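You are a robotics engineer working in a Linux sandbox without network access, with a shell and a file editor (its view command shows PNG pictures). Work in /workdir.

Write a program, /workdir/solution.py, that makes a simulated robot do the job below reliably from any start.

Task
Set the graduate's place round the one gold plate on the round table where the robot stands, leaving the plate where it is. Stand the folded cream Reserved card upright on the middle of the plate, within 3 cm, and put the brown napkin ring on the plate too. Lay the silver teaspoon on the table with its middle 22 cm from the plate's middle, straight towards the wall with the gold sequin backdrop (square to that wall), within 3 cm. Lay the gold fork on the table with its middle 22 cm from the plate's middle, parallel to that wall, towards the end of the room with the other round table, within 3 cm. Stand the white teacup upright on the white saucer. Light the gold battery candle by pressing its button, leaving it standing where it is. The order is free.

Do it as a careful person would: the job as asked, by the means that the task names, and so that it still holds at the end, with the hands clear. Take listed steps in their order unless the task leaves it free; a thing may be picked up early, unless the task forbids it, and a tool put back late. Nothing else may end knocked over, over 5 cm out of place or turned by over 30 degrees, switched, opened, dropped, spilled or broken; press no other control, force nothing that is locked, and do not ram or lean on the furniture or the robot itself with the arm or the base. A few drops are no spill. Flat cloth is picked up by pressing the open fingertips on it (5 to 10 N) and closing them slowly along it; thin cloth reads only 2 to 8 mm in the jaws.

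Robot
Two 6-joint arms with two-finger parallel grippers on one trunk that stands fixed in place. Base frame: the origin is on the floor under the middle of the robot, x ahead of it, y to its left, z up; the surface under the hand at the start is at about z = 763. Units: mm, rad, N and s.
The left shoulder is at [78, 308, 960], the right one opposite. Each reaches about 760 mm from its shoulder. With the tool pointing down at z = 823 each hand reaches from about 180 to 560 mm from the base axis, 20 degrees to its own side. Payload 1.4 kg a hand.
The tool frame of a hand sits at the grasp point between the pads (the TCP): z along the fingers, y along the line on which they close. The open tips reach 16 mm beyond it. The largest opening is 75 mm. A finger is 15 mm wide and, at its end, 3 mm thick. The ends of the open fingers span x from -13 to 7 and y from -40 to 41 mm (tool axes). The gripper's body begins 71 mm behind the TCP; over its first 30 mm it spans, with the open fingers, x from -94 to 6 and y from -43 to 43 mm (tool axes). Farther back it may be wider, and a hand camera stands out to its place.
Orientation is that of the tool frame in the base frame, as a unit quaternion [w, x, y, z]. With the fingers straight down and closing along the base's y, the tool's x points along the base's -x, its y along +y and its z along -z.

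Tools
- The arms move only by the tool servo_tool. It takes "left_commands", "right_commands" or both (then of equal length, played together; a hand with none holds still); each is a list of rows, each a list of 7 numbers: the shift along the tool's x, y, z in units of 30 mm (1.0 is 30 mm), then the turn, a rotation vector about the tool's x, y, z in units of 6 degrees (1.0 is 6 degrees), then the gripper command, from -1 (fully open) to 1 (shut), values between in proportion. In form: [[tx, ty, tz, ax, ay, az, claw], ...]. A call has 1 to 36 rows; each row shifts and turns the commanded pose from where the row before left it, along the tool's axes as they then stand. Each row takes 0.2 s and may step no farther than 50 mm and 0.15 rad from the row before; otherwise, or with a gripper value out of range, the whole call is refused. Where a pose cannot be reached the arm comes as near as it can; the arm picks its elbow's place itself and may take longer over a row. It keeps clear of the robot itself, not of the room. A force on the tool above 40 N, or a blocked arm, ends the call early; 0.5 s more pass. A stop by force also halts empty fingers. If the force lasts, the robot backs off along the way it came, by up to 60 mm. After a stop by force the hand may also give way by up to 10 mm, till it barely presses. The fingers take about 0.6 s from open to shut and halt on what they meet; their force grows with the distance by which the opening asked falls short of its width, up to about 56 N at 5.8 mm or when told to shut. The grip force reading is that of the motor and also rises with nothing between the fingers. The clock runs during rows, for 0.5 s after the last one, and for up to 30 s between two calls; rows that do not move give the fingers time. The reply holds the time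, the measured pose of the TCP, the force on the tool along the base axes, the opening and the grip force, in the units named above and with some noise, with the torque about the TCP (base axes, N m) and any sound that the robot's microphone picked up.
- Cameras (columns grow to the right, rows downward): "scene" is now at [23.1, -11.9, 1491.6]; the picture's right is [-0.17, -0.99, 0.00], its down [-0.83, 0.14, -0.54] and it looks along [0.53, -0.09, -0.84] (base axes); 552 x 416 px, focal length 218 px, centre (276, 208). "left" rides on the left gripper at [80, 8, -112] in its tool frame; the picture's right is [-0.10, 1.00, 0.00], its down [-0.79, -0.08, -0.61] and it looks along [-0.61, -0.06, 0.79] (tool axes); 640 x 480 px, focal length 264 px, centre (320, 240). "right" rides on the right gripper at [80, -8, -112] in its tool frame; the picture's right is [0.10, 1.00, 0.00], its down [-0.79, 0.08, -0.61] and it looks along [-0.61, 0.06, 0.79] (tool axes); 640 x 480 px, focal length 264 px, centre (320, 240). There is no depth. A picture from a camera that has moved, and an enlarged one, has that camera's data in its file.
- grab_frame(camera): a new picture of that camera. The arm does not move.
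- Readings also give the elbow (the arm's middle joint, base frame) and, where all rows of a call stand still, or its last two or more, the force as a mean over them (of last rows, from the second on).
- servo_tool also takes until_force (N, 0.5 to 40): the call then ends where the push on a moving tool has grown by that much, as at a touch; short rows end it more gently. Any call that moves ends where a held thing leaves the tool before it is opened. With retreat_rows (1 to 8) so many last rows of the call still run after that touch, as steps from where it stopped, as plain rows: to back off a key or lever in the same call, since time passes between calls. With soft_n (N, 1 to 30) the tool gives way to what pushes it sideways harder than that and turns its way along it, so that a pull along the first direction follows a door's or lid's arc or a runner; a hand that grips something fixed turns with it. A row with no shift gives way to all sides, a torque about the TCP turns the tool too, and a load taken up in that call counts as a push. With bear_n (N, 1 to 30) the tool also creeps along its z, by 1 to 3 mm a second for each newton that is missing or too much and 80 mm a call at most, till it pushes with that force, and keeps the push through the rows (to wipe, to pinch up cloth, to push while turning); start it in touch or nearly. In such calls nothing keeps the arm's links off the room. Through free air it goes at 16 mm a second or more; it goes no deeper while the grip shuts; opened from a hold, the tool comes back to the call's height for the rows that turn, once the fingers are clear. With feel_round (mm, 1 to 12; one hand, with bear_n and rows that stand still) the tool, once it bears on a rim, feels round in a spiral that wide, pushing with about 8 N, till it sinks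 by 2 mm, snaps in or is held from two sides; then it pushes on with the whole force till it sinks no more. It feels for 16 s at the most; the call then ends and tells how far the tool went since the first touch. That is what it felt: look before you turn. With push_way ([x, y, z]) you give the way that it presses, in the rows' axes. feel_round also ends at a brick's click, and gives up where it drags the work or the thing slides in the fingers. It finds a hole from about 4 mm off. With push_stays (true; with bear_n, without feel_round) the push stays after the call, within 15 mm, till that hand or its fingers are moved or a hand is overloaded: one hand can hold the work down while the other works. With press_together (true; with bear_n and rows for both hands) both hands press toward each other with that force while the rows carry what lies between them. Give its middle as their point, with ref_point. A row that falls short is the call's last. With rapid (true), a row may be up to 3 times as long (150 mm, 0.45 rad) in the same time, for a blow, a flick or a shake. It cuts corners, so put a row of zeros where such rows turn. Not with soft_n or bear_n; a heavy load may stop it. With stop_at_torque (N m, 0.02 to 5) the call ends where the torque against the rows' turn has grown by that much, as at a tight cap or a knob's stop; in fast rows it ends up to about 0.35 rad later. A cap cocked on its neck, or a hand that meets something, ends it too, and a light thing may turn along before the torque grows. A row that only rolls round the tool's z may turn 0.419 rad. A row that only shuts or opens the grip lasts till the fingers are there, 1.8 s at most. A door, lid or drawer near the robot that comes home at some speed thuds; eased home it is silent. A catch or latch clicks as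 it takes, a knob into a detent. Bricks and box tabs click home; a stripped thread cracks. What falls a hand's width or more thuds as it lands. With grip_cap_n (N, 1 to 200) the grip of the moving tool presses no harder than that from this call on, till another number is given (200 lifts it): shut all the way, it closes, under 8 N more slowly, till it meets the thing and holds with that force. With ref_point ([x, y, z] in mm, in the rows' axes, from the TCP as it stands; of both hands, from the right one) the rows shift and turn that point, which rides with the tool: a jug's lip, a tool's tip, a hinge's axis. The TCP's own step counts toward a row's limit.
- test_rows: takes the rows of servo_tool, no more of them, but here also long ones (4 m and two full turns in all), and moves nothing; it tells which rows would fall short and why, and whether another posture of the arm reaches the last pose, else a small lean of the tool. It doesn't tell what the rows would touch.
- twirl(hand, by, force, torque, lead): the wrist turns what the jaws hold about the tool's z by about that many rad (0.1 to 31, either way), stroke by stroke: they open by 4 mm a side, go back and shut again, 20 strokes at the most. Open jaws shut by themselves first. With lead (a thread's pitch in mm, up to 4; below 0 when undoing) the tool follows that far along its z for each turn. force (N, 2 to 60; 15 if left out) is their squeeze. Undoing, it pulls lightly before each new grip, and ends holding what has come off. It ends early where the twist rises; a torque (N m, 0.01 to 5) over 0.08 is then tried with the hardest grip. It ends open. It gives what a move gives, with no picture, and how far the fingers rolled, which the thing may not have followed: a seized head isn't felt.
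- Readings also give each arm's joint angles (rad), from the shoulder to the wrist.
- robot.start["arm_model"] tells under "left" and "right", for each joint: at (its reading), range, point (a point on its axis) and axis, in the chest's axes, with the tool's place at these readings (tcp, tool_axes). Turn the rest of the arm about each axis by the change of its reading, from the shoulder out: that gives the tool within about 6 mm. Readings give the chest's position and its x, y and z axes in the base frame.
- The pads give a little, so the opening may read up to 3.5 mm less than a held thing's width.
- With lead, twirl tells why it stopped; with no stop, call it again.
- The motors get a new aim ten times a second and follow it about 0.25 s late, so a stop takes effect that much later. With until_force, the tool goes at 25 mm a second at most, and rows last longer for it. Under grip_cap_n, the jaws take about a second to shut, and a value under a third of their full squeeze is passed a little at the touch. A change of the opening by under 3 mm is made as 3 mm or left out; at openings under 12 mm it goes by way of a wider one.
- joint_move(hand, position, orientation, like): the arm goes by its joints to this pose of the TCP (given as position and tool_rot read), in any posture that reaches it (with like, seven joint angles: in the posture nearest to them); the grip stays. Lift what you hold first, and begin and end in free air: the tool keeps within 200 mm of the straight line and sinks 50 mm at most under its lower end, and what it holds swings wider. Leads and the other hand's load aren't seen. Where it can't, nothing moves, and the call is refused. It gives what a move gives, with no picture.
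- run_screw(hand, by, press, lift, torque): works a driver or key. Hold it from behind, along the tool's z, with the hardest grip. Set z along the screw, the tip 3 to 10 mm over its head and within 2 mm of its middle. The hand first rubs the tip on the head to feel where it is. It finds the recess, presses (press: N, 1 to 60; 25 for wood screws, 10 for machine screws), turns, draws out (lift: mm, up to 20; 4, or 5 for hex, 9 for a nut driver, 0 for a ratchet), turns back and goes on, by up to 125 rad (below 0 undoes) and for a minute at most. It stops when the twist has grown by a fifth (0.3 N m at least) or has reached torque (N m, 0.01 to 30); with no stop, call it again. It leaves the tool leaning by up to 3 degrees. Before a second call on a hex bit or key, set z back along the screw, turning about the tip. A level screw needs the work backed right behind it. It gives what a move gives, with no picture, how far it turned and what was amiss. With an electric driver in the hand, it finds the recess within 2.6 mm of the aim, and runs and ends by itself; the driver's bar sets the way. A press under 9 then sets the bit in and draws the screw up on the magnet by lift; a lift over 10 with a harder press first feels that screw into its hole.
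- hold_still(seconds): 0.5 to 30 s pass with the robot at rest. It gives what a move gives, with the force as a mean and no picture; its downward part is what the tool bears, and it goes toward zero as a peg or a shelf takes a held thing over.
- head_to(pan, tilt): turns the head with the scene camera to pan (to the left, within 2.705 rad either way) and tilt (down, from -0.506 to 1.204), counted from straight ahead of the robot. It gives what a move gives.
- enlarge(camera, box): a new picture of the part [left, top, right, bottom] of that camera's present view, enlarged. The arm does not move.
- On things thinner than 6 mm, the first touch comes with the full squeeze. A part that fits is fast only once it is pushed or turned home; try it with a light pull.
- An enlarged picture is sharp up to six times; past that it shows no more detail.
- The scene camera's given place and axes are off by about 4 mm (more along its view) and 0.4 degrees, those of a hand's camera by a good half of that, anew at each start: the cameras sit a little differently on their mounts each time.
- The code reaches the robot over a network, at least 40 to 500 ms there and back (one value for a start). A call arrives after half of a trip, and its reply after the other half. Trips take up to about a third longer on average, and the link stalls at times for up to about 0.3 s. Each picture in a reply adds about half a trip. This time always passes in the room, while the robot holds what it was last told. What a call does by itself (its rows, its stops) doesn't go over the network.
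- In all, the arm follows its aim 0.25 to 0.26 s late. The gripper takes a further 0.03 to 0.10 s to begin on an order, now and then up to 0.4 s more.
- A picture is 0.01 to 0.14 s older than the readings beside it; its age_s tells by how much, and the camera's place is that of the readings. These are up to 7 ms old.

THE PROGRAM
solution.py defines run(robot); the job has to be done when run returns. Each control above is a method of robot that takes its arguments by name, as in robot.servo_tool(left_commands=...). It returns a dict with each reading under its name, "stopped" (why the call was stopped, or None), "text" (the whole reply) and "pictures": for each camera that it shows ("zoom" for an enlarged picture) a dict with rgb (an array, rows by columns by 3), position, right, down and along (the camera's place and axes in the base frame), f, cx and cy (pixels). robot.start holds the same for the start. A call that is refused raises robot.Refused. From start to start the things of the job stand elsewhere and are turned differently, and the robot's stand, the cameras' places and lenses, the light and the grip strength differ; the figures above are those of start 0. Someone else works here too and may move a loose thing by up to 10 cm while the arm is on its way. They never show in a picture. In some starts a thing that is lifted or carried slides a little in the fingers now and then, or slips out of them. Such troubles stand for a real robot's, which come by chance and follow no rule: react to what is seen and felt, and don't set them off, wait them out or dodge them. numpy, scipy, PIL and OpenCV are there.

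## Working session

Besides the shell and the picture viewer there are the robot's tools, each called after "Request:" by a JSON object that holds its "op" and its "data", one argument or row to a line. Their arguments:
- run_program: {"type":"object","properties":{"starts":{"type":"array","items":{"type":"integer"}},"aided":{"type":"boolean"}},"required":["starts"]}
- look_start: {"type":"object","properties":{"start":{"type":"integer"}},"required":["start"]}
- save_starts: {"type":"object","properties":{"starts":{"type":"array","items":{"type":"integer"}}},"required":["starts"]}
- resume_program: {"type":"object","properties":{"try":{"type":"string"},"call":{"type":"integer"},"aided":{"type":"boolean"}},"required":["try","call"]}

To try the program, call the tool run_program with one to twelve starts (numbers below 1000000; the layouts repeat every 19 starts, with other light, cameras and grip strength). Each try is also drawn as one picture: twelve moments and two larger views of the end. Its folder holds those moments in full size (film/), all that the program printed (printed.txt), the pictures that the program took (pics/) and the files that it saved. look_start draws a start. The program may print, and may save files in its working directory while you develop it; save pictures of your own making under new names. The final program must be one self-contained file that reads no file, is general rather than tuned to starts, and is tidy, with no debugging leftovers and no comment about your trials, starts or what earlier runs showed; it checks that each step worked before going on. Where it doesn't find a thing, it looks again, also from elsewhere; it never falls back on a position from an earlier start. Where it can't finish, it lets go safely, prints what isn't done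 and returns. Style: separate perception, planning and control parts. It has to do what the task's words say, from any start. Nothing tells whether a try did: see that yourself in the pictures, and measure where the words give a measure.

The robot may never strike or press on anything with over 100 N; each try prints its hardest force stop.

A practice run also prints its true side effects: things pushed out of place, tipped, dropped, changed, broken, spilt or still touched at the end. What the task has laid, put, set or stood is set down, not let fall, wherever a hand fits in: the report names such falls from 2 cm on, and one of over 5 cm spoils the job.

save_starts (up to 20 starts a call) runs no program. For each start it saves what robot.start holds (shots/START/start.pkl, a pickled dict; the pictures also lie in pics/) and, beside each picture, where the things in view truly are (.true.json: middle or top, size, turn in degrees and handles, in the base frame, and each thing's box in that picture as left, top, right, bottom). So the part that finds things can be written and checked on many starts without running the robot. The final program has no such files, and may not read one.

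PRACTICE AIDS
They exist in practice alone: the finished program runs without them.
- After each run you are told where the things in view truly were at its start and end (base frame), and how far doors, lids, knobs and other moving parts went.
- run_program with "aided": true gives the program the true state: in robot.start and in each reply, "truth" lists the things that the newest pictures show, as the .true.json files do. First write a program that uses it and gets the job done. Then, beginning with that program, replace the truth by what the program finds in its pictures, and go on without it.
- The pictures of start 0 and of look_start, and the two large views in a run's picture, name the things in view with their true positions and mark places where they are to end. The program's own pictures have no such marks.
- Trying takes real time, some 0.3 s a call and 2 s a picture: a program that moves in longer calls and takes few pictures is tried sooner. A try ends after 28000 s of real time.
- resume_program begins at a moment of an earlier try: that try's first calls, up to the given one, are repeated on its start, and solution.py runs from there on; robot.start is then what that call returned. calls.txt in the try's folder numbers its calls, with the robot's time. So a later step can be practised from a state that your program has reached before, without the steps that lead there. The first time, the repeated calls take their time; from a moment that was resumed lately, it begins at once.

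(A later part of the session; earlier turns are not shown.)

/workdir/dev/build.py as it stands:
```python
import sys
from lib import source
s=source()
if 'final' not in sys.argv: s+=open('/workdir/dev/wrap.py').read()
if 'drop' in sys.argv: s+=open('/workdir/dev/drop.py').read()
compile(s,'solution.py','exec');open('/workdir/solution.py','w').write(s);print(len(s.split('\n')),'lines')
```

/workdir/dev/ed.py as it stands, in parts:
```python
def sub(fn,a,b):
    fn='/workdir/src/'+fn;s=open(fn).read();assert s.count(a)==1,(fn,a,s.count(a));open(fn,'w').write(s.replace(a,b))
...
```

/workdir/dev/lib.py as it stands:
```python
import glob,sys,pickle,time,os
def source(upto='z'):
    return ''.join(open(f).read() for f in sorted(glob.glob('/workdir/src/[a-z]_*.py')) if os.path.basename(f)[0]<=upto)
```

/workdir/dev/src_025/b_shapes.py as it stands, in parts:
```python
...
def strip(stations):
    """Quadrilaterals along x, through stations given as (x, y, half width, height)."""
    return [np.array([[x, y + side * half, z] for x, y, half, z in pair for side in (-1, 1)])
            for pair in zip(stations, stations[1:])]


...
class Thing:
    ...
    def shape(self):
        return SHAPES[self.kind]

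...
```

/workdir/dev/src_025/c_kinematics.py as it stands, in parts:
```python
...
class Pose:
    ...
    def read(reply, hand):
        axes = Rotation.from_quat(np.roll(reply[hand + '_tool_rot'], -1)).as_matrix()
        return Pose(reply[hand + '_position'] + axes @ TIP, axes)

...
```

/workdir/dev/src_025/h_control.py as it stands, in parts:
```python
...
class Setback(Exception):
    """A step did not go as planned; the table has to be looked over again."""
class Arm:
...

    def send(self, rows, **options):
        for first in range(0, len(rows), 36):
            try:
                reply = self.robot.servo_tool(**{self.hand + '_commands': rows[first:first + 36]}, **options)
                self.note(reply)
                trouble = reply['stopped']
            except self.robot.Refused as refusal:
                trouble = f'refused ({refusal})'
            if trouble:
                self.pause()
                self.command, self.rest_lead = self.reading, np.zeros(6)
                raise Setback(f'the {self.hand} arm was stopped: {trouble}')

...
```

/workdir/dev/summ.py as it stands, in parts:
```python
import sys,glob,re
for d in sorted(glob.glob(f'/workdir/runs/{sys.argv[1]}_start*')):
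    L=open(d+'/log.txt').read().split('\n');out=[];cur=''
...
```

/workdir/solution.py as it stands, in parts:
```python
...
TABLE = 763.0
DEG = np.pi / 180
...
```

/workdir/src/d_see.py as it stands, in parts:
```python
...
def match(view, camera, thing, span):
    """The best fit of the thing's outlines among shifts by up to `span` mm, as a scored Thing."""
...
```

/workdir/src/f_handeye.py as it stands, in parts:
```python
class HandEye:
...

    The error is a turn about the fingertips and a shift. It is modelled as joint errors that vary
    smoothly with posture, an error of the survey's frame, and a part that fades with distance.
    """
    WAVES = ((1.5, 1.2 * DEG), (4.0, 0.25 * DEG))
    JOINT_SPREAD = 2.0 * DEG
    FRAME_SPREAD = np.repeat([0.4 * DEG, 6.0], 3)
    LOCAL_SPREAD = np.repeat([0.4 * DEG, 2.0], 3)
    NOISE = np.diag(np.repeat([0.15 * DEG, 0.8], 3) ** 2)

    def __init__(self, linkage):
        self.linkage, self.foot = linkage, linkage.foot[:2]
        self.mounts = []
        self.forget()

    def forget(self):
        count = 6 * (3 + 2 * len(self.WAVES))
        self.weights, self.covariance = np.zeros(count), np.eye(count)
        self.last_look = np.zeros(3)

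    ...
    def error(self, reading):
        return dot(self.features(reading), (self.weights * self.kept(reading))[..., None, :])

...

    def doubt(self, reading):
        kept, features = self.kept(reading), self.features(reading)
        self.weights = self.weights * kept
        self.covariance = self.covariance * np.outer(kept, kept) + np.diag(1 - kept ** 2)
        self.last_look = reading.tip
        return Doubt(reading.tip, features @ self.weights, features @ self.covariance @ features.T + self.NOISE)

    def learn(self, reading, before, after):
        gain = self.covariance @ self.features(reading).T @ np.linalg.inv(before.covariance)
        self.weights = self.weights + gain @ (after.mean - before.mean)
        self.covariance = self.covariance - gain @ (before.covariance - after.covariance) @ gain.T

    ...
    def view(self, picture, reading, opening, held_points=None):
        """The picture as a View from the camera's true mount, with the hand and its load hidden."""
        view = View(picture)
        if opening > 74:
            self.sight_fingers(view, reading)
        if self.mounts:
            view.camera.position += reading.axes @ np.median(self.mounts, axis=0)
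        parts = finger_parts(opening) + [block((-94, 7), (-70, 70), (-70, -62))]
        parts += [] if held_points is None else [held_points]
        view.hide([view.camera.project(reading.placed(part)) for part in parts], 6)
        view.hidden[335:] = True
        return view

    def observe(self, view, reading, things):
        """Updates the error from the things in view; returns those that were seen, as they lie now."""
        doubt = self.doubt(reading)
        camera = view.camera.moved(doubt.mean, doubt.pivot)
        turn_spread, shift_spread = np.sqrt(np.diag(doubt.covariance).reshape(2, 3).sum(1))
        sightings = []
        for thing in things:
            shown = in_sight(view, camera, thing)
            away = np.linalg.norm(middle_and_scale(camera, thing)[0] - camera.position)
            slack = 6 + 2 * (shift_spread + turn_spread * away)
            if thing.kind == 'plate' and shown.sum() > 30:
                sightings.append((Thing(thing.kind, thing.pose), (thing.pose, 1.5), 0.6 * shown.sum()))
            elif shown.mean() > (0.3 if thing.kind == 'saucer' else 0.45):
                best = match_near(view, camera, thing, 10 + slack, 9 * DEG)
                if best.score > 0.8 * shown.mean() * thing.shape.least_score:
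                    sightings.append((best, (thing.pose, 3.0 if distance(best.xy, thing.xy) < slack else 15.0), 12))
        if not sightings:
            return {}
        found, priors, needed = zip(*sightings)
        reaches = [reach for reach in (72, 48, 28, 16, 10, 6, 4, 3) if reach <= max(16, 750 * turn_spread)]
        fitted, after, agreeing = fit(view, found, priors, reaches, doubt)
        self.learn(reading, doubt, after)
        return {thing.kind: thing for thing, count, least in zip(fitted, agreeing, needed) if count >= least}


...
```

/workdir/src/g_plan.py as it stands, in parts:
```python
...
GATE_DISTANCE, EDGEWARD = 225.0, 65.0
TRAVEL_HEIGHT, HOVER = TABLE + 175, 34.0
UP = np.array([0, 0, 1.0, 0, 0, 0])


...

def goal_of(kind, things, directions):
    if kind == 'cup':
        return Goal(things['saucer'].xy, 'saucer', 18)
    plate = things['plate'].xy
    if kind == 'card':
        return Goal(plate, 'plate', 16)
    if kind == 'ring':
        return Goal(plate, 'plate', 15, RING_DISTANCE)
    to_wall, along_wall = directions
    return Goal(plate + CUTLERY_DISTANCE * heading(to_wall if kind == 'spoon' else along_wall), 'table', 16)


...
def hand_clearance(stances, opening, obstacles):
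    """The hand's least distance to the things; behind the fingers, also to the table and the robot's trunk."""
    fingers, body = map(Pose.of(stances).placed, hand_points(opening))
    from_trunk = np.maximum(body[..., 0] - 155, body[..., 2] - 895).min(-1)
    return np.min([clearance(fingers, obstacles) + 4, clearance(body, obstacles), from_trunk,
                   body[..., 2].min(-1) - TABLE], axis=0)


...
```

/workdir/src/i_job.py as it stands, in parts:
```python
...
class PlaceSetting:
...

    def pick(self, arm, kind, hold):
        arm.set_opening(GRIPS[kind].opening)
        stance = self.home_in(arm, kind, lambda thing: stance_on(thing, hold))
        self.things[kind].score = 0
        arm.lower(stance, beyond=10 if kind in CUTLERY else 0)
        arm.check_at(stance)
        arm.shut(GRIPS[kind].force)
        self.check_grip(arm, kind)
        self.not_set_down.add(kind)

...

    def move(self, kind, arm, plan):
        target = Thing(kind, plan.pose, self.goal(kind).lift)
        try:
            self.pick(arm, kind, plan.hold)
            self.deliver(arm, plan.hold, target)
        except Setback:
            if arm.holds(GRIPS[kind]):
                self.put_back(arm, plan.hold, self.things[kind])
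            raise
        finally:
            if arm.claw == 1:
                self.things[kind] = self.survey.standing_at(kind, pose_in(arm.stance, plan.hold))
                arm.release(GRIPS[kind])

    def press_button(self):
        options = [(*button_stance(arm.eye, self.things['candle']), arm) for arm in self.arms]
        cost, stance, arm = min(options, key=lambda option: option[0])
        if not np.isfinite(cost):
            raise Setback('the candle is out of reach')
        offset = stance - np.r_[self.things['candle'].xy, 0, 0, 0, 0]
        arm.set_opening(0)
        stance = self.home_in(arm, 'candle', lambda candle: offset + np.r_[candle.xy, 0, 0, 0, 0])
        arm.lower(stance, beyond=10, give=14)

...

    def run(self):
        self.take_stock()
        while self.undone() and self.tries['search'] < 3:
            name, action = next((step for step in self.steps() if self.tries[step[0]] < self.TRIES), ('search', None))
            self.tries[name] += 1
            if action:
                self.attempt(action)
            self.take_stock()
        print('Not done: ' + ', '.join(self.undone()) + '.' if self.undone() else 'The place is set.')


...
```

View /workdir/runs/032_start77/film.png

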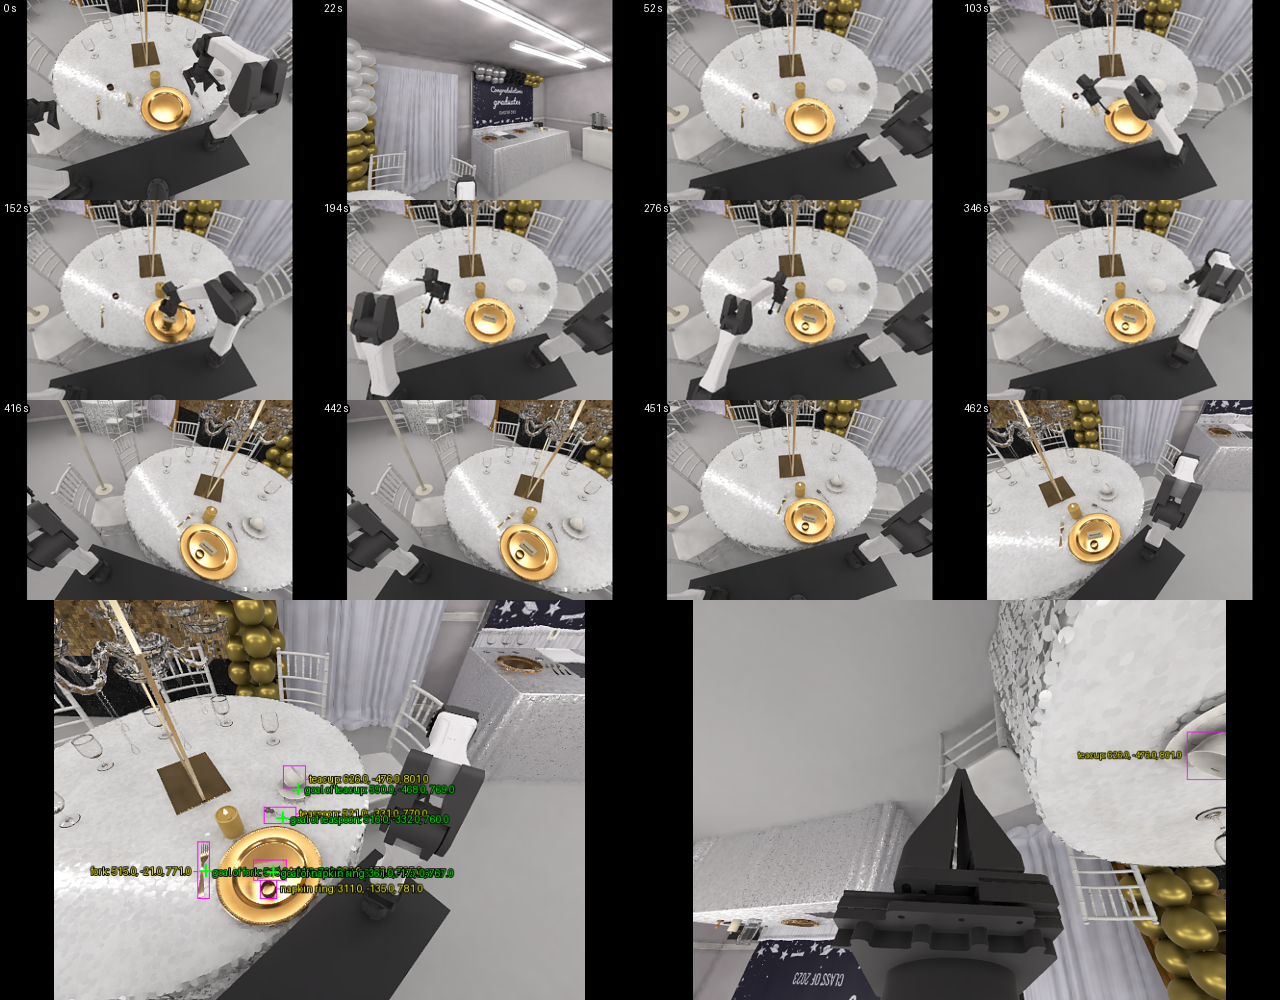

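```bash
cd /workdir/dev; cat > slips.py <<'E'
import glob,re,collections
N=collections.Counter();S=collections.Counter()
for d in sorted(glob.glob('/workdir/runs/*_start*')):
    run=int(d.split('/')[-1][:3])
    if run<10 or run in(18,19,20,21,22,23,24,26,27,28,29,30):continue
    try:L=open(d+'/log.txt').read().split('\n')
    except:continue
    cur=None;since=[]
    for l in L:
        if l.startswith('MOVE'):cur=l.split()[2]
        elif ' shut w' in l:N[cur]+=1;since=[]
        elif re.match(r' +\d+ [lr] at',l):since.append(l)
        elif l.startswith('SETBACK') and('left the tool' in l or 'not in the grip' in l):
            S[cur]+=1
            if cur in('cup','ring'):print(d[14:],cur,len(since),l[30:60],open(d+'/printed.txt').read().strip().split('\n')[-1])
print(N,S)
E
python3 slips.py; cat drop.py
```

```text
012_start28 ring 0 ed: stopped in row 6 (left han The place is set.
012_start31 cup 1 ped: stopped in row 1 (right h The place is set.
013_start40 cup 0 grip Not done: cup.
013_start40 cup 0 grip Not done: cup.
013_start40 cup 0 grip Not done: cup.
013_start40 cup 0 grip Not done: cup.
032_start77 ring 2 ed: stopped in row 7 (left han Not done: cup.
032_start77 cup 3 ped: stopped in row 8 (right h Not done: cup.
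Counter({'cup': 124, 'card': 107, 'ring': 92, 'fork': 90, 'spoon': 85}) Counter({'card': 19, 'fork': 7, 'cup': 6, 'spoon': 3, 'ring': 2})

# ---------------- dev fault injection: let go over the dish's rim on the first carry
_carry = PlaceSetting.carry; _rng = np.random.default_rng()
def _carryf(s, arm, hold, target):
    kind = target.kind
    if s.tries[kind] > 1 or kind not in ('ring', 'card', 'cup'): return _carry(s, arm, hold, target)
    dish = s.things['saucer' if kind == 'cup' else 'plate']; r = _rng.uniform(*{"cup": (22, 58), "card": (125, 205), "ring": (150, 190)}[kind])
    route = carry_route(arm.eye, kind, hold, arm.stance, stances_at(target.pose, hold, target.lift), s.others(kind))
    arm.follow(route[:1], step=10); arm.settle(route[0], tolerance=6)
    pts = np.vstack([np.linspace(a, b, 80) for a, b in zip(route, route[1:])])
    i = next(i for i, p in enumerate(pts) if distance(pose_in(p, hold), dish.xy) < r)
    arm.follow([route[1]] * (i > 80) + [pts[i]], step=20)
    arm.set_opening(min(75, GRIPS[kind].opening + 10)); arm.rise(30); arm.shut(10)
    raise Setback(f'test drop at r {r:.0f}')
PlaceSetting.carry = _carryf
```

```bash
cd /workdir/dev; python3 build.py final; python3 - <<'E'
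import ast,re,collections
s=open('/workdir/solution.py').read();t=ast.parse(s)
defs=set()
for n in ast.walk(t):
    if isinstance(n,(ast.FunctionDef,ast.ClassDef)):defs.add(n.name)
    elif isinstance(n,ast.Name) and isinstance(n.ctx,ast.Store):defs.add(n.id)
    elif isinstance(n,ast.Attribute) and isinstance(n.ctx,ast.Store):defs.add(n.attr)
    elif isinstance(n,ast.alias):defs.add((n.asname or n.name))
    elif isinstance(n,ast.arg):defs.add(n.arg)
loads=collections.Counter([n.id for n in ast.walk(t) if isinstance(n,ast.Name) and isinstance(n.ctx,ast.Load)]+[n.attr for n in ast.walk(t) if isinstance(n,ast.Attribute) and isinstance(n.ctx,ast.Load)])
print('unused',[d for d in defs if not loads[d]])
for f in ast.walk(t):
    if isinstance(f,ast.FunctionDef):
        st={n.id for n in ast.walk(f) if isinstance(n,ast.Name) and isinstance(n.ctx,ast.Store)}|{a.arg for a in f.args.args}
        ld={n.id for n in ast.walk(f) if isinstance(n,ast.Name) and isinstance(n.ctx,ast.Load)}
        if st-ld-{'_','self'}:print('local',f.name,st-ld)
L=s.split('\n')
print('long',[(i+1,len(l)) for i,l in enumerate(L) if len(l)>120]);print('trail',[i+1 for i,l in enumerate(L) if l!=l.rstrip()])
for i,l in enumerate(L):
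    if re.match(r'(def |class |@|# ==)',l) and not L[i-1].startswith('@'):
        k=0
        while not L[i-1-k].strip():k+=1
        if k!=2 and not L[i-1-k].startswith('# =='):print('blank',i+1,k,l)
print([ (i+1,l.strip()) for i,l in enumerate(L) if '#' in l]);print([l.strip() for l in L if 'print(' in l or 'open(' in l]);print(repr(s[-60:]))
print('nodoc',[f.name for f in ast.walk(t) if isinstance(f,(ast.FunctionDef,ast.ClassDef)) and not ast.get_docstring(f) and f.end_lineno-f.lineno>6])
E
```

```text
1559 lines
unused ['__init__', '_']
long []
trail []
[(51, '# ======================================================================== shapes'), (106, "# The height of a dish's surface by the distance from its middle."), (201, '# ======================================================================== kinematics'), (304, '# ======================================================================== perception'), (933, '# ======================================================================== planning'), (1015, "height = z + 7 * ramp(lean, 55 * DEG, 60 * DEG) * (kind == 'ring')  # keeps the camera off the table"), (1188, '# ======================================================================== control'), (1347, '# ======================================================================== the job')]
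["print(f'Setback: {setback}.')", "print('Not done: ' + ', '.join(self.undone()) + '.' if self.undone() else 'The place is set.')"]
"e is set.')\n\n\ndef run(robot):\n    PlaceSetting(robot).run()\n"
nodoc ['goal_of', '__init__', '_tone', '__init__', 'send', '__init__', 'pick', 'move', 'press_button', 'run']
```

```bash
cd /workdir/dev; python3 - <<'E'
from ed import *
sub('g_plan.py','''def goal_of(kind, things, directions):
''','''def goal_of(kind, things, directions):
    """Where the task wants this kind of thing."""
''')
sub('g_plan.py','''TRAVEL_HEIGHT, HOVER = TABLE + 175, 34.0
''','''TRAVEL_HEIGHT, HOVER = TABLE + 175, 34.0
TRUNK_FRONT, TRUNK_TOP = 155.0, 895.0
''')
sub('g_plan.py','body[..., 0] - 155, body[..., 2] - 895','body[..., 0] - TRUNK_FRONT, body[..., 2] - TRUNK_TOP')
sub('f_handeye.py','''    NOISE = np.diag(np.repeat([0.15 * DEG, 0.8], 3) ** 2)
''','''    NOISE = np.diag(np.repeat([0.15 * DEG, 0.8], 3) ** 2)
    EDGE_REACHES = (72, 48, 28, 16, 10, 6, 4, 3)
    FIRST_GRIPPER_ROW = 335
''')
sub('f_handeye.py','view.hidden[335:]','view.hidden[self.FIRST_GRIPPER_ROW:]')
sub('f_handeye.py','''        reaches = [reach for reach in (72, 48, 28, 16, 10, 6, 4, 3) if reach <= max(16, 750 * turn_spread)]
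''','''        reaches = [reach for reach in self.EDGE_REACHES if reach <= max(16, 3 * camera.focal * turn_spread)]
''')
sub('f_handeye.py','''    def doubt(self, reading):
''','''    def doubt(self, reading):
        """Begins a look at this pose: lets the local part fade and returns what is known of the error there."""
''')
sub('f_handeye.py','''    def learn(self, reading, before, after):
''','''    def learn(self, reading, before, after):
        """Takes over into the weights what a look has added to the knowledge of the error."""
''')
sub('h_control.py','''    def send(self, rows, **options):
''','''    def send(self, rows, **options):
        """Plays the rows; a stop or a refusal is a Setback."""
''')
sub('i_job.py','''    def pick(self, arm, kind, hold):
''','''    def pick(self, arm, kind, hold):
        """Grips the thing where it stands; cutlery is felt for down to the table."""
''')
sub('i_job.py','''    def move(self, kind, arm, plan):
''','''    def move(self, kind, arm, plan):
        """Moves the thing as planned. Whatever happens, the hand ends up empty."""
''')
sub('i_job.py','''    def press_button(self):
''','''    def press_button(self):
        """Presses the candle's button with the shut fingers of the arm that gets at it best."""
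''')
sub('i_job.py','''    def run(self):
''','''    def run(self):
        """Works until all is done or nothing more can be tried, and reports."""
''')
E
python3 build.py final; awk 'length>120' ../solution.py; grep -n "_log\|open(\|pickle" ../solution.py; cp ../solution.py sol_final1.py
```

```text
1570 lines
```

Request:
{"op": "run_program", "data": {
  "starts": [200,201,202,203,204,205,206,207,208,209,210,211]
}}

```text
start 200: the program ran to its end; ended at 419 s after 244 calls; force stops 0; side effects: none; picture: runs/033_start200/film.png
truly, at the start (base frame, mm): table card middle [509.0, 113.0, 791.0], turned 0.0 degrees; charger top [431.0, -106.0, 767.0], turned -135.0 degrees; teaspoon middle [417.0, -346.0, 770.0], turned 0.0 degrees; front round table top [1025.0, -106.0, 763.0], turned -135.0 degrees; fork middle [554.0, 307.0, 771.0], turned 0.0 degrees; napkin ring middle [728.0, 225.0, 777.0], turned -73.0 degrees; teacup middle [504.0, -541.0, 794.0], turned -149.0 degrees; gold candle button middle [632.0, -99.0, 858.0], slid to -0.0 (shut 0.0, open 2.0); charger plate middle [431.0, -106.0, 772.0], turned -135.0 degrees; battery candle middle [651.0, -99.0, 825.0], turned -90.0 degrees
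truly, at the end (base frame, mm): table card middle [432.0, -98.0, 795.0], turned 69.0 degrees; charger top [431.0, -106.0, 767.0], turned -135.0 degrees; teaspoon middle [585.0, -261.0, 770.0], turned 19.0 degrees; fork middle [591.0, 46.0, 771.0], turned -31.0 degrees; napkin ring middle [374.0, -86.0, 781.0], turned -96.0 degrees; teacup middle [665.0, -445.0, 800.0], turned -159.0 degrees; saucer top [667.0, -445.0, 769.0], turned 61.0 degrees; gold candle button middle [632.0, -99.0, 858.0], slid to -0.0 (shut 0.0, open 2.0)
truly, parts that move: gold candle button slides from 0 (shut) to 2 (open) mm: -0 at the start, -0 to 1 on the way, -0 at the end
The place is set.

start 201: the program ran to its end; ended at 417 s after 280 calls; force stops 0; side effects: none; picture: runs/033_start201/film.png
truly, at the start (base frame, mm): table card middle [538.0, 120.0, 791.0], turned 0.0 degrees; charger top [431.0, -106.0, 767.0], turned -135.0 degrees; teaspoon middle [417.0, -346.0, 770.0], turned 0.0 degrees; front round table top [1025.0, -106.0, 763.0], turned -135.0 degrees; fork middle [587.0, 313.0, 771.0], turned 0.0 degrees; napkin ring middle [684.0, 202.0, 777.0], turned -28.0 degrees; teacup middle [518.0, -554.0, 794.0], turned 140.0 degrees; gold candle button middle [632.0, -99.0, 858.0], slid to -0.0 (shut 0.0, open 2.0); charger plate middle [431.0, -106.0, 772.0], turned -135.0 degrees; battery candle middle [651.0, -99.0, 825.0], turned -90.0 degrees; saucer middle [650.0, -401.0, 773.0], turned 128.0 degrees
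truly, at the end (base frame, mm): table card middle [437.0, -113.0, 795.0], turned -101.0 degrees; charger top [431.0, -106.0, 767.0], turned -135.0 degrees; teaspoon middle [587.0, -260.0, 770.0], turned 19.0 degrees; fork middle [588.0, 48.0, 771.0], turned -31.0 degrees; napkin ring middle [369.0, -86.0, 781.0], turned -35.0 degrees; teacup middle [645.0, -397.0, 800.0], turned 142.0 degrees; saucer top [650.0, -401.0, 769.0], turned 128.0 degrees; gold candle button middle [632.0, -99.0, 858.0], slid to -0.0 (shut 0.0, open 2.0)
truly, parts that move: gold candle button slides from 0 (shut) to 2 (open) mm: -0 at the start, -0 to 0.4 on the way, -0 at the end
Setback: the fork is not where it was.
Setback: the left arm was stopped: stopped in row 7 (left hand): the held thing left the tool; the commanded pose is now the measured one.
The place is set.

start 202: the program ran to its end; ended at 350 s after 271 calls; force stops 0; side effects: none; picture: runs/033_start202/film.png
truly, at the start (base frame, mm): table card middle [438.0, 42.0, 791.0], turned 0.0 degrees; charger top [361.0, -177.0, 767.0], turned -135.0 degrees; teaspoon middle [346.0, -417.0, 770.0], turned 0.0 degrees; front round table top [955.0, -177.0, 763.0], turned -135.0 degrees; fork middle [448.0, 244.0, 771.0], turned 0.0 degrees; napkin ring middle [555.0, 111.0, 777.0], turned -87.0 degrees; teacup middle [412.0, -624.0, 794.0], turned -144.0 degrees; charger plate middle [361.0, -177.0, 772.0], turned -135.0 degrees; battery candle middle [580.0, -170.0, 825.0], turned -90.0 degrees; saucer middle [605.0, -509.0, 773.0], turned 85.0 degrees
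truly, at the end (base frame, mm): table card middle [361.0, -179.0, 795.0], turned 70.0 degrees; charger top [361.0, -177.0, 767.0], turned -135.0 degrees; teaspoon middle [516.0, -332.0, 770.0], turned 19.0 degrees; front round table top [955.0, -177.0, 763.0], turned -135.0 degrees; fork middle [521.0, -27.0, 771.0], turned -31.0 degrees; napkin ring middle [301.0, -156.0, 781.0], turned -86.0 degrees; teacup middle [602.0, -516.0, 800.0], turned -140.0 degrees; saucer top [605.0, -509.0, 769.0], turned 85.0 degrees; gold candle button middle [561.0, -170.0, 858.0], slid to -0.0 (shut 0.0, open 2.0)
truly, parts that move: gold candle button slides from 0 (shut) to 2 (open) mm: -0 at the start, -0 to 0.7 on the way, -0 at the end
Setback: the right arm was stopped: stopped in row 4 (right hand): the held thing left the tool; the commanded pose is now the measured one.
The place is set.

start 203: the program ran to its end; ended at 363 s after 264 calls; force stops 0; side effects: none; picture: runs/033_start203/film.png
truly, at the start (base frame, mm): table card middle [564.0, 0.0, 791.0], turned 0.0 degrees; charger top [396.0, -212.0, 767.0], turned -135.0 degrees; teaspoon middle [382.0, -452.0, 770.0], turned 0.0 degrees; front round table top [990.0, -212.0, 763.0], turned -135.0 degrees; fork middle [477.0, 235.0, 771.0], turned 0.0 degrees; napkin ring middle [672.0, 83.0, 777.0], turned 148.0 degrees; teacup middle [521.0, -679.0, 794.0], turned -91.0 degrees; gold candle button middle [596.0, -205.0, 858.0], slid to -0.0 (shut 0.0, open 2.0); charger plate middle [396.0, -212.0, 772.0], turned -135.0 degrees; battery candle middle [615.0, -205.0, 825.0], turned -90.0 degrees
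truly, at the end (base frame, mm): table card middle [403.0, -207.0, 795.0], turned 49.0 degrees; charger top [396.0, -212.0, 767.0], turned -135.0 degrees; teaspoon middle [549.0, -371.0, 770.0], turned 19.0 degrees; front round table top [990.0, -212.0, 763.0], turned -135.0 degrees; fork middle [554.0, -59.0, 771.0], turned -40.0 degrees; napkin ring middle [350.0, -173.0, 781.0], turned 132.0 degrees; teacup middle [673.0, -560.0, 800.0], turned -97.0 degrees; saucer top [674.0, -549.0, 769.0], turned -148.0 degrees; gold candle button middle [596.0, -205.0, 858.0], slid to -0.0 (shut 0.0, open 2.0)
truly, parts that move: gold candle button slides from 0 (shut) to 2 (open) mm: -0 at the start, -0 to 1.2 on the way, -0 at the end
Setback: the fork is not where it was.
The place is set.

start 204: the program ran to its end; ended at 386 s after 277 calls; force stops 0; side effects: none; picture: runs/033_start204/film.png
truly, at the start (base frame, mm): table card middle [539.0, 84.0, 791.0], turned 0.0 degrees; charger top [431.0, -177.0, 767.0], turned -135.0 degrees; teaspoon middle [374.0, -456.0, 770.0], turned 0.0 degrees; front round table top [1025.0, -177.0, 763.0], turned -135.0 degrees; fork middle [461.0, 245.0, 771.0], turned 0.0 degrees; napkin ring middle [699.0, 110.0, 777.0], turned -6.0 degrees; teacup middle [477.0, -621.0, 794.0], turned -88.0 degrees; gold candle button middle [632.0, -170.0, 858.0], slid to -0.0 (shut 0.0, open 2.0); charger plate middle [431.0, -177.0, 772.0], turned -135.0 degrees; battery candle middle [651.0, -170.0, 825.0], turned -90.0 degrees
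truly, at the end (base frame, mm): table card middle [433.0, -176.0, 795.0], turned 69.0 degrees; charger top [431.0, -177.0, 767.0], turned -135.0 degrees; teaspoon middle [587.0, -332.0, 770.0], turned 19.0 degrees; front round table top [1025.0, -177.0, 763.0], turned -135.0 degrees; fork middle [590.0, -24.0, 771.0], turned -41.0 degrees; napkin ring middle [375.0, -156.0, 781.0], turned -3.0 degrees; teacup middle [664.0, -453.0, 800.0], turned -86.0 degrees; gold candle button middle [632.0, -170.0, 858.0], slid to -0.0 (shut 0.0, open 2.0)
truly, parts that move: gold candle button slides from 0 (shut) to 2 (open) mm: -0 at the start, -0 to 0.3 on the way, -0 at the end
The place is set.

start 205: the program ran to its end; ended at 354 s after 249 calls; force stops 0; side effects: none; picture: runs/033_start205/film.png
truly, at the start (base frame, mm): table card middle [605.0, 108.0, 791.0], turned 0.0 degrees; charger top [431.0, -106.0, 767.0], turned -135.0 degrees; teaspoon middle [393.0, -421.0, 770.0], turned 0.0 degrees; front round table top [1025.0, -106.0, 763.0], turned -135.0 degrees; fork middle [507.0, 275.0, 771.0], turned 0.0 degrees; napkin ring middle [718.0, 245.0, 777.0], turned -54.0 degrees; teacup middle [507.0, -565.0, 794.0], turned -135.0 degrees; gold candle button middle [632.0, -99.0, 858.0], slid to -0.0 (shut 0.0, open 2.0); charger plate middle [431.0, -106.0, 772.0], turned -135.0 degrees; saucer middle [617.0, -415.0, 773.0], turned -54.0 degrees; battery candle middle [651.0, -99.0, 825.0], turned -90.0 degrees
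truly, at the end (base frame, mm): table card middle [435.0, -107.0, 795.0], turned 10.0 degrees; charger top [431.0, -106.0, 767.0], turned -135.0 degrees; teaspoon middle [587.0, -262.0, 770.0], turned 20.0 degrees; front round table top [1025.0, -106.0, 763.0], turned -135.0 degrees; fork middle [588.0, 49.0, 771.0], turned -40.0 degrees; napkin ring middle [422.0, -44.0, 781.0], turned -152.0 degrees; teacup middle [612.0, -421.0, 800.0], turned -137.0 degrees; gold candle button middle [632.0, -99.0, 858.0], slid to -0.0 (shut 0.0, open 2.0)
truly, parts that move: gold candle button slides from 0 (shut) to 2 (open) mm: -0 at the start, -0 to 0.7 on the way, -0 at the end
The place is set.

start 206: the program ran to its end; ended at 409 s after 280 calls; force stops 0; side effects: none; picture: runs/033_start206/film.png
truly, at the start (base frame, mm): table card middle [566.0, 91.0, 791.0], turned 0.0 degrees; charger top [396.0, -141.0, 767.0], turned -135.0 degrees; teaspoon middle [382.0, -382.0, 770.0], turned 0.0 degrees; fork middle [437.0, 233.0, 771.0], turned 0.0 degrees; napkin ring middle [660.0, 187.0, 777.0], turned -151.0 degrees; teacup middle [429.0, -549.0, 794.0], turned -5.0 degrees; gold candle button middle [596.0, -134.0, 858.0], slid to -0.0 (shut 0.0, open 2.0); charger plate middle [396.0, -141.0, 772.0], turned -135.0 degrees; battery candle middle [615.0, -134.0, 825.0], turned -90.0 degrees; saucer middle [562.0, -423.0, 773.0], turned 127.0 degrees
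truly, at the end (base frame, mm): table card middle [398.0, -142.0, 795.0], turned -111.0 degrees; charger top [396.0, -141.0, 767.0], turned -135.0 degrees; teaspoon middle [560.0, -294.0, 770.0], turned 20.0 degrees; front round table top [990.0, -141.0, 763.0], turned -135.0 degrees; fork middle [552.0, 15.0, 771.0], turned -31.0 degrees; napkin ring middle [337.0, -121.0, 781.0], turned -150.0 degrees; teacup middle [580.0, -420.0, 800.0], turned 3.0 degrees; gold candle button middle [596.0, -134.0, 858.0], slid to -0.0 (shut 0.0, open 2.0)
truly, parts that move: gold candle button slides from 0 (shut) to 2 (open) mm: -0 at the start, -0 to 0.9 on the way, -0 at the end
Setback: the left arm was stopped: stopped in row 12 (left hand): the held thing left the tool; the commanded pose is now the measured one.
Setback: the fork has been moved.
The place is set.

start 207: the program ran to its end; ended at 397 s after 289 calls; force stops 0; side effects: none; picture: runs/033_start207/film.png
truly, at the start (base frame, mm): table card middle [534.0, 46.0, 791.0], turned 0.0 degrees; charger top [396.0, -141.0, 767.0], turned -135.0 degrees; teaspoon middle [382.0, -382.0, 770.0], turned 0.0 degrees; front round table top [990.0, -141.0, 763.0], turned -135.0 degrees; fork middle [433.0, 233.0, 771.0], turned 0.0 degrees; napkin ring middle [689.0, 159.0, 777.0], turned -122.0 degrees; teacup middle [420.0, -551.0, 794.0], turned -174.0 degrees; gold candle button middle [596.0, -134.0, 858.0], slid to -0.0 (shut 0.0, open 2.0); charger plate middle [396.0, -141.0, 772.0], turned -135.0 degrees; saucer middle [591.0, -397.0, 773.0], turned -38.0 degrees; battery candle middle [615.0, -134.0, 825.0], turned -90.0 degrees
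truly, at the end (base frame, mm): table card middle [401.0, -140.0, 795.0], turned 50.0 degrees; charger top [396.0, -141.0, 767.0], turned -135.0 degrees; teaspoon middle [554.0, -296.0, 770.0], turned 20.0 degrees; fork middle [553.0, 11.0, 771.0], turned -30.0 degrees; napkin ring middle [348.0, -101.0, 781.0], turned -121.0 degrees; teacup middle [583.0, -397.0, 800.0], turned -169.0 degrees; saucer top [591.0, -397.0, 769.0], turned -38.0 degrees; gold candle button middle [596.0, -134.0, 858.0], slid to -0.0 (shut 0.0, open 2.0)
truly, parts that move: gold candle button slides from 0 (shut) to 2 (open) mm: -0 at the start, -0 to 1.4 on the way, -0 at the end
Setback: the left arm was stopped: stopped in row 6 (left hand): the held thing left the tool; the commanded pose is now the measured one.
Setback: the fork has been moved.
The place is set.

start 208: the program ran to its end; ended at 328 s after 252 calls; force stops 0; side effects: none; picture: runs/033_start208/film.png
truly, at the start (base frame, mm): table card middle [554.0, 71.0, 791.0], turned 0.0 degrees; charger top [396.0, -141.0, 767.0], turned -135.0 degrees; teaspoon middle [369.0, -468.0, 770.0], turned 0.0 degrees; front round table top [990.0, -141.0, 763.0], turned -135.0 degrees; fork middle [437.0, 253.0, 771.0], turned 0.0 degrees; napkin ring middle [626.0, 146.0, 777.0], turned -62.0 degrees; teacup middle [472.0, -614.0, 794.0], turned -126.0 degrees; charger plate middle [396.0, -141.0, 772.0], turned -135.0 degrees; battery candle middle [615.0, -134.0, 825.0], turned -90.0 degrees
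truly, at the end (base frame, mm): table card middle [400.0, -137.0, 795.0], turned 62.0 degrees; charger top [396.0, -141.0, 767.0], turned -135.0 degrees; teaspoon middle [550.0, -298.0, 770.0], turned 17.0 degrees; front round table top [990.0, -141.0, 763.0], turned -135.0 degrees; fork middle [552.0, 11.0, 771.0], turned -31.0 degrees; napkin ring middle [335.0, -121.0, 781.0], turned -63.0 degrees; teacup middle [621.0, -488.0, 800.0], turned -130.0 degrees; saucer top [622.0, -481.0, 769.0], turned 34.0 degrees; gold candle button middle [596.0, -134.0, 858.0], slid to -0.0 (shut 0.0, open 2.0)
truly, parts that move: gold candle button slides from 0 (shut) to 2 (open) mm: -0 at the start, -0 to 0.8 on the way, -0 at the end
The place is set.

start 209: the program ran to its end; ended at 419 s after 298 calls; force stops 0; side effects: none; picture: runs/033_start209/film.png
truly, at the start (base frame, mm): table card middle [586.0, 103.0, 791.0], turned 0.0 degrees; charger top [431.0, -106.0, 767.0], turned -135.0 degrees; teaspoon middle [397.0, -424.0, 770.0], turned 0.0 degrees; front round table top [1025.0, -106.0, 763.0], turned -135.0 degrees; fork middle [478.0, 232.0, 771.0], turned 0.0 degrees; napkin ring middle [756.0, 261.0, 777.0], turned -44.0 degrees; teacup middle [495.0, -572.0, 794.0], turned 146.0 degrees; gold candle button middle [632.0, -99.0, 858.0], slid to -0.0 (shut 0.0, open 2.0); charger plate middle [431.0, -106.0, 772.0], turned -135.0 degrees; battery candle middle [651.0, -99.0, 825.0], turned -90.0 degrees; saucer middle [647.0, -384.0, 773.0], turned 137.0 degrees
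truly, at the end (base frame, mm): table card middle [435.0, -106.0, 795.0], turned 31.0 degrees; charger top [431.0, -106.0, 767.0], turned -135.0 degrees; teaspoon middle [587.0, -262.0, 770.0], turned 20.0 degrees; front round table top [1025.0, -106.0, 763.0], turned -135.0 degrees; fork middle [588.0, 48.0, 771.0], turned -40.0 degrees; napkin ring middle [400.0, -51.0, 781.0], turned -75.0 degrees; teacup middle [642.0, -376.0, 800.0], turned 148.0 degrees; gold candle button middle [632.0, -99.0, 858.0], slid to -0.0 (shut 0.0, open 2.0)
truly, parts that move: gold candle button slides from 0 (shut) to 2 (open) mm: -0 at the start, -0 to -0 on the way, -0 at the end
Setback: the left arm was stopped: stopped in row 4 (left hand): the held thing left the tool; the commanded pose is now the measured one.
Setback: the card is not where it was.
Setback: the right arm was stopped: stopped in row 5 (right hand): the held thing left the tool; the commanded pose is now the measured one.
The place is set.

start 210: the program ran to its end; ended at 458 s after 327 calls; force stops 0; side effects: none; picture: runs/033_start210/film.png
truly, at the start (base frame, mm): table card middle [488.0, 45.0, 791.0], turned 0.0 degrees; charger top [361.0, -177.0, 767.0], turned -135.0 degrees; teaspoon middle [346.0, -417.0, 770.0], turned 0.0 degrees; front round table top [955.0, -177.0, 763.0], turned -135.0 degrees; fork middle [496.0, 252.0, 771.0], turned 0.0 degrees; napkin ring middle [633.0, 156.0, 777.0], turned -17.0 degrees; teacup middle [497.0, -646.0, 794.0], turned -62.0 degrees; charger plate middle [361.0, -177.0, 772.0], turned -135.0 degrees; battery candle middle [580.0, -170.0, 825.0], turned -90.0 degrees; saucer middle [590.0, -468.0, 773.0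], turned -35.0 degrees
truly, at the end (base frame, mm): table card middle [361.0, -177.0, 795.0], turned 61.0 degrees; charger top [361.0, -177.0, 767.0], turned -135.0 degrees; teaspoon middle [514.0, -331.0, 770.0], turned 19.0 degrees; front round table top [955.0, -177.0, 763.0], turned -135.0 degrees; fork middle [514.0, -24.0, 771.0], turned -31.0 degrees; napkin ring middle [310.0, -135.0, 781.0], turned -27.0 degrees; teacup middle [604.0, -479.0, 800.0], turned -53.0 degrees; saucer top [590.0, -468.0, 769.0], turned -35.0 degrees; gold candle button middle [561.0, -169.0, 858.0], slid to -0.0 (shut 0.0, open 2.0)
truly, parts that move: gold candle button slides from 0 (shut) to 2 (open) mm: -0 at the start, -0 to -0 on the way, -0 at the end
Setback: the left arm was stopped: stopped in row 8 (left hand): the held thing left the tool; the commanded pose is now the measured one.
Setback: the cup has been moved.
The place is set.

start 211: the program ran to its end; ended at 333 s after 262 calls; force stops 0; side effects: none; picture: runs/033_start211/film.png
truly, at the start (base frame, mm): table card middle [523.0, 56.0, 791.0], turned 0.0 degrees; charger top [396.0, -141.0, 767.0], turned -135.0 degrees; teaspoon middle [382.0, -382.0, 770.0], turned 0.0 degrees; front round table top [990.0, -141.0, 763.0], turned -135.0 degrees; fork middle [496.0, 278.0, 771.0], turned 0.0 degrees; napkin ring middle [612.0, 185.0, 777.0], turned 73.0 degrees; teacup middle [456.0, -602.0, 794.0], turned -116.0 degrees; gold candle button middle [596.0, -134.0, 858.0], slid to -0.0 (shut 0.0, open 2.0); charger plate middle [396.0, -141.0, 772.0], turned -135.0 degrees; battery candle middle [615.0, -134.0, 825.0], turned -90.0 degrees; saucer middle [614.0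, -409.0, 773.0], turned -25.0 degrees
truly, at the end (base frame, mm): table card middle [403.0, -136.0, 795.0], turned 60.0 degrees; charger top [396.0, -141.0, 767.0], turned -135.0 degrees; teaspoon middle [553.0, -295.0, 770.0], turned 20.0 degrees; fork middle [549.0, 14.0, 771.0], turned -30.0 degrees; napkin ring middle [335.0, -120.0, 781.0], turned 75.0 degrees; teacup middle [613.0, -417.0, 800.0], turned -111.0 degrees; gold candle button middle [596.0, -134.0, 858.0], slid to -0.0 (shut 0.0, open 2.0)
truly, parts that move: gold candle button slides from 0 (shut) to 2 (open) mm: -0 at the start, -0 to 0.8 on the way, -0 at the end
Setback: the fork is not where it was.
The place is set.
```

```bash
cd /workdir/dev; ls ../runs/033_start209/pics | tail -8; ls ../runs/033_start209/pics | wc -l; ls ../runs/033_start209/film; tail -8 ../runs/033_start209/calls.txt | cut -c1-160; grep -c "" ../runs/033_start209/calls.txt; grep -n -i click ../runs/033_start209/calls.txt | head
```

```text
322_right.json
322_right.png
330_zoom.json
330_zoom.png
331_zoom.json
331_zoom.png
332_zoom.json
332_zoom.png
182
00_0s.png
01_16s.png
02_25s.png
03_59s.png
04_93s.png
05_124s.png
06_151s.png
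07_189s.png
08_236s.png
09_290s.png
10_339s.png
11_419s.png
291 408.9 s servo_tool
292 409.8 s servo_tool
293 410.6 s servo_tool
294 411.9 s servo_tool
295 418.5 s servo_tool
296 418.7 s enlarge
297 418.9 s enlarge
298 419.3 s enlarge
298
```

```bash
cd /workdir/dev; cat > flames.py <<'E'
import sys,glob,cv2,numpy as np
T=[]
for d in sorted(glob.glob(f'/workdir/runs/{sys.argv[1]}_start*')):
    f=sorted(glob.glob(d+'/pics/*_zoom.png'),key=lambda p:int(p.split('/')[-1].split('_')[0]))
    a,b=(cv2.imread(x) for x in(f[-4],f[-1]));h,w=a.shape[:2]
    t=np.hstack([cv2.resize(i[h//8:7*h//8,w//4:3*w//4],(150,170)) for i in(a,b)]);cv2.putText(t,d.split('start')[1],(2,14),0,.5,(0,0,255),2);T.append(t)
while len(T)%4:T.append(T[0]*0)
cv2.imwrite('s.png',np.vstack([np.hstack(T[i:i+4]) for i in range(0,len(T),4)]))
E
python3 flames.py 033
```

```text
(no output)
```

View /workdir/dev/s.png

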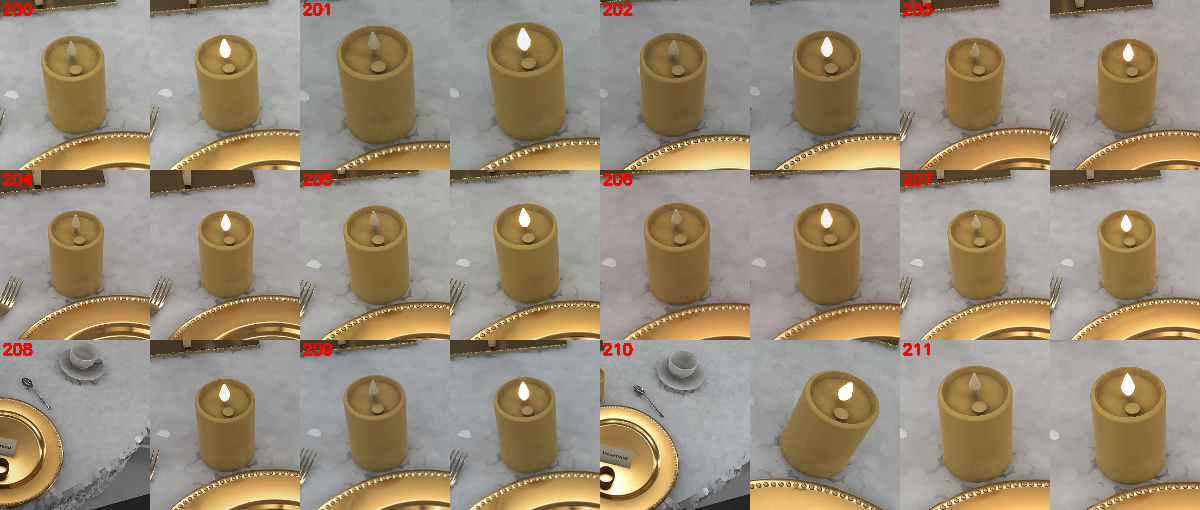

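```bash
cd /workdir/dev; cmp sol_final1.py ../solution.py
```

```text
(no output)
```

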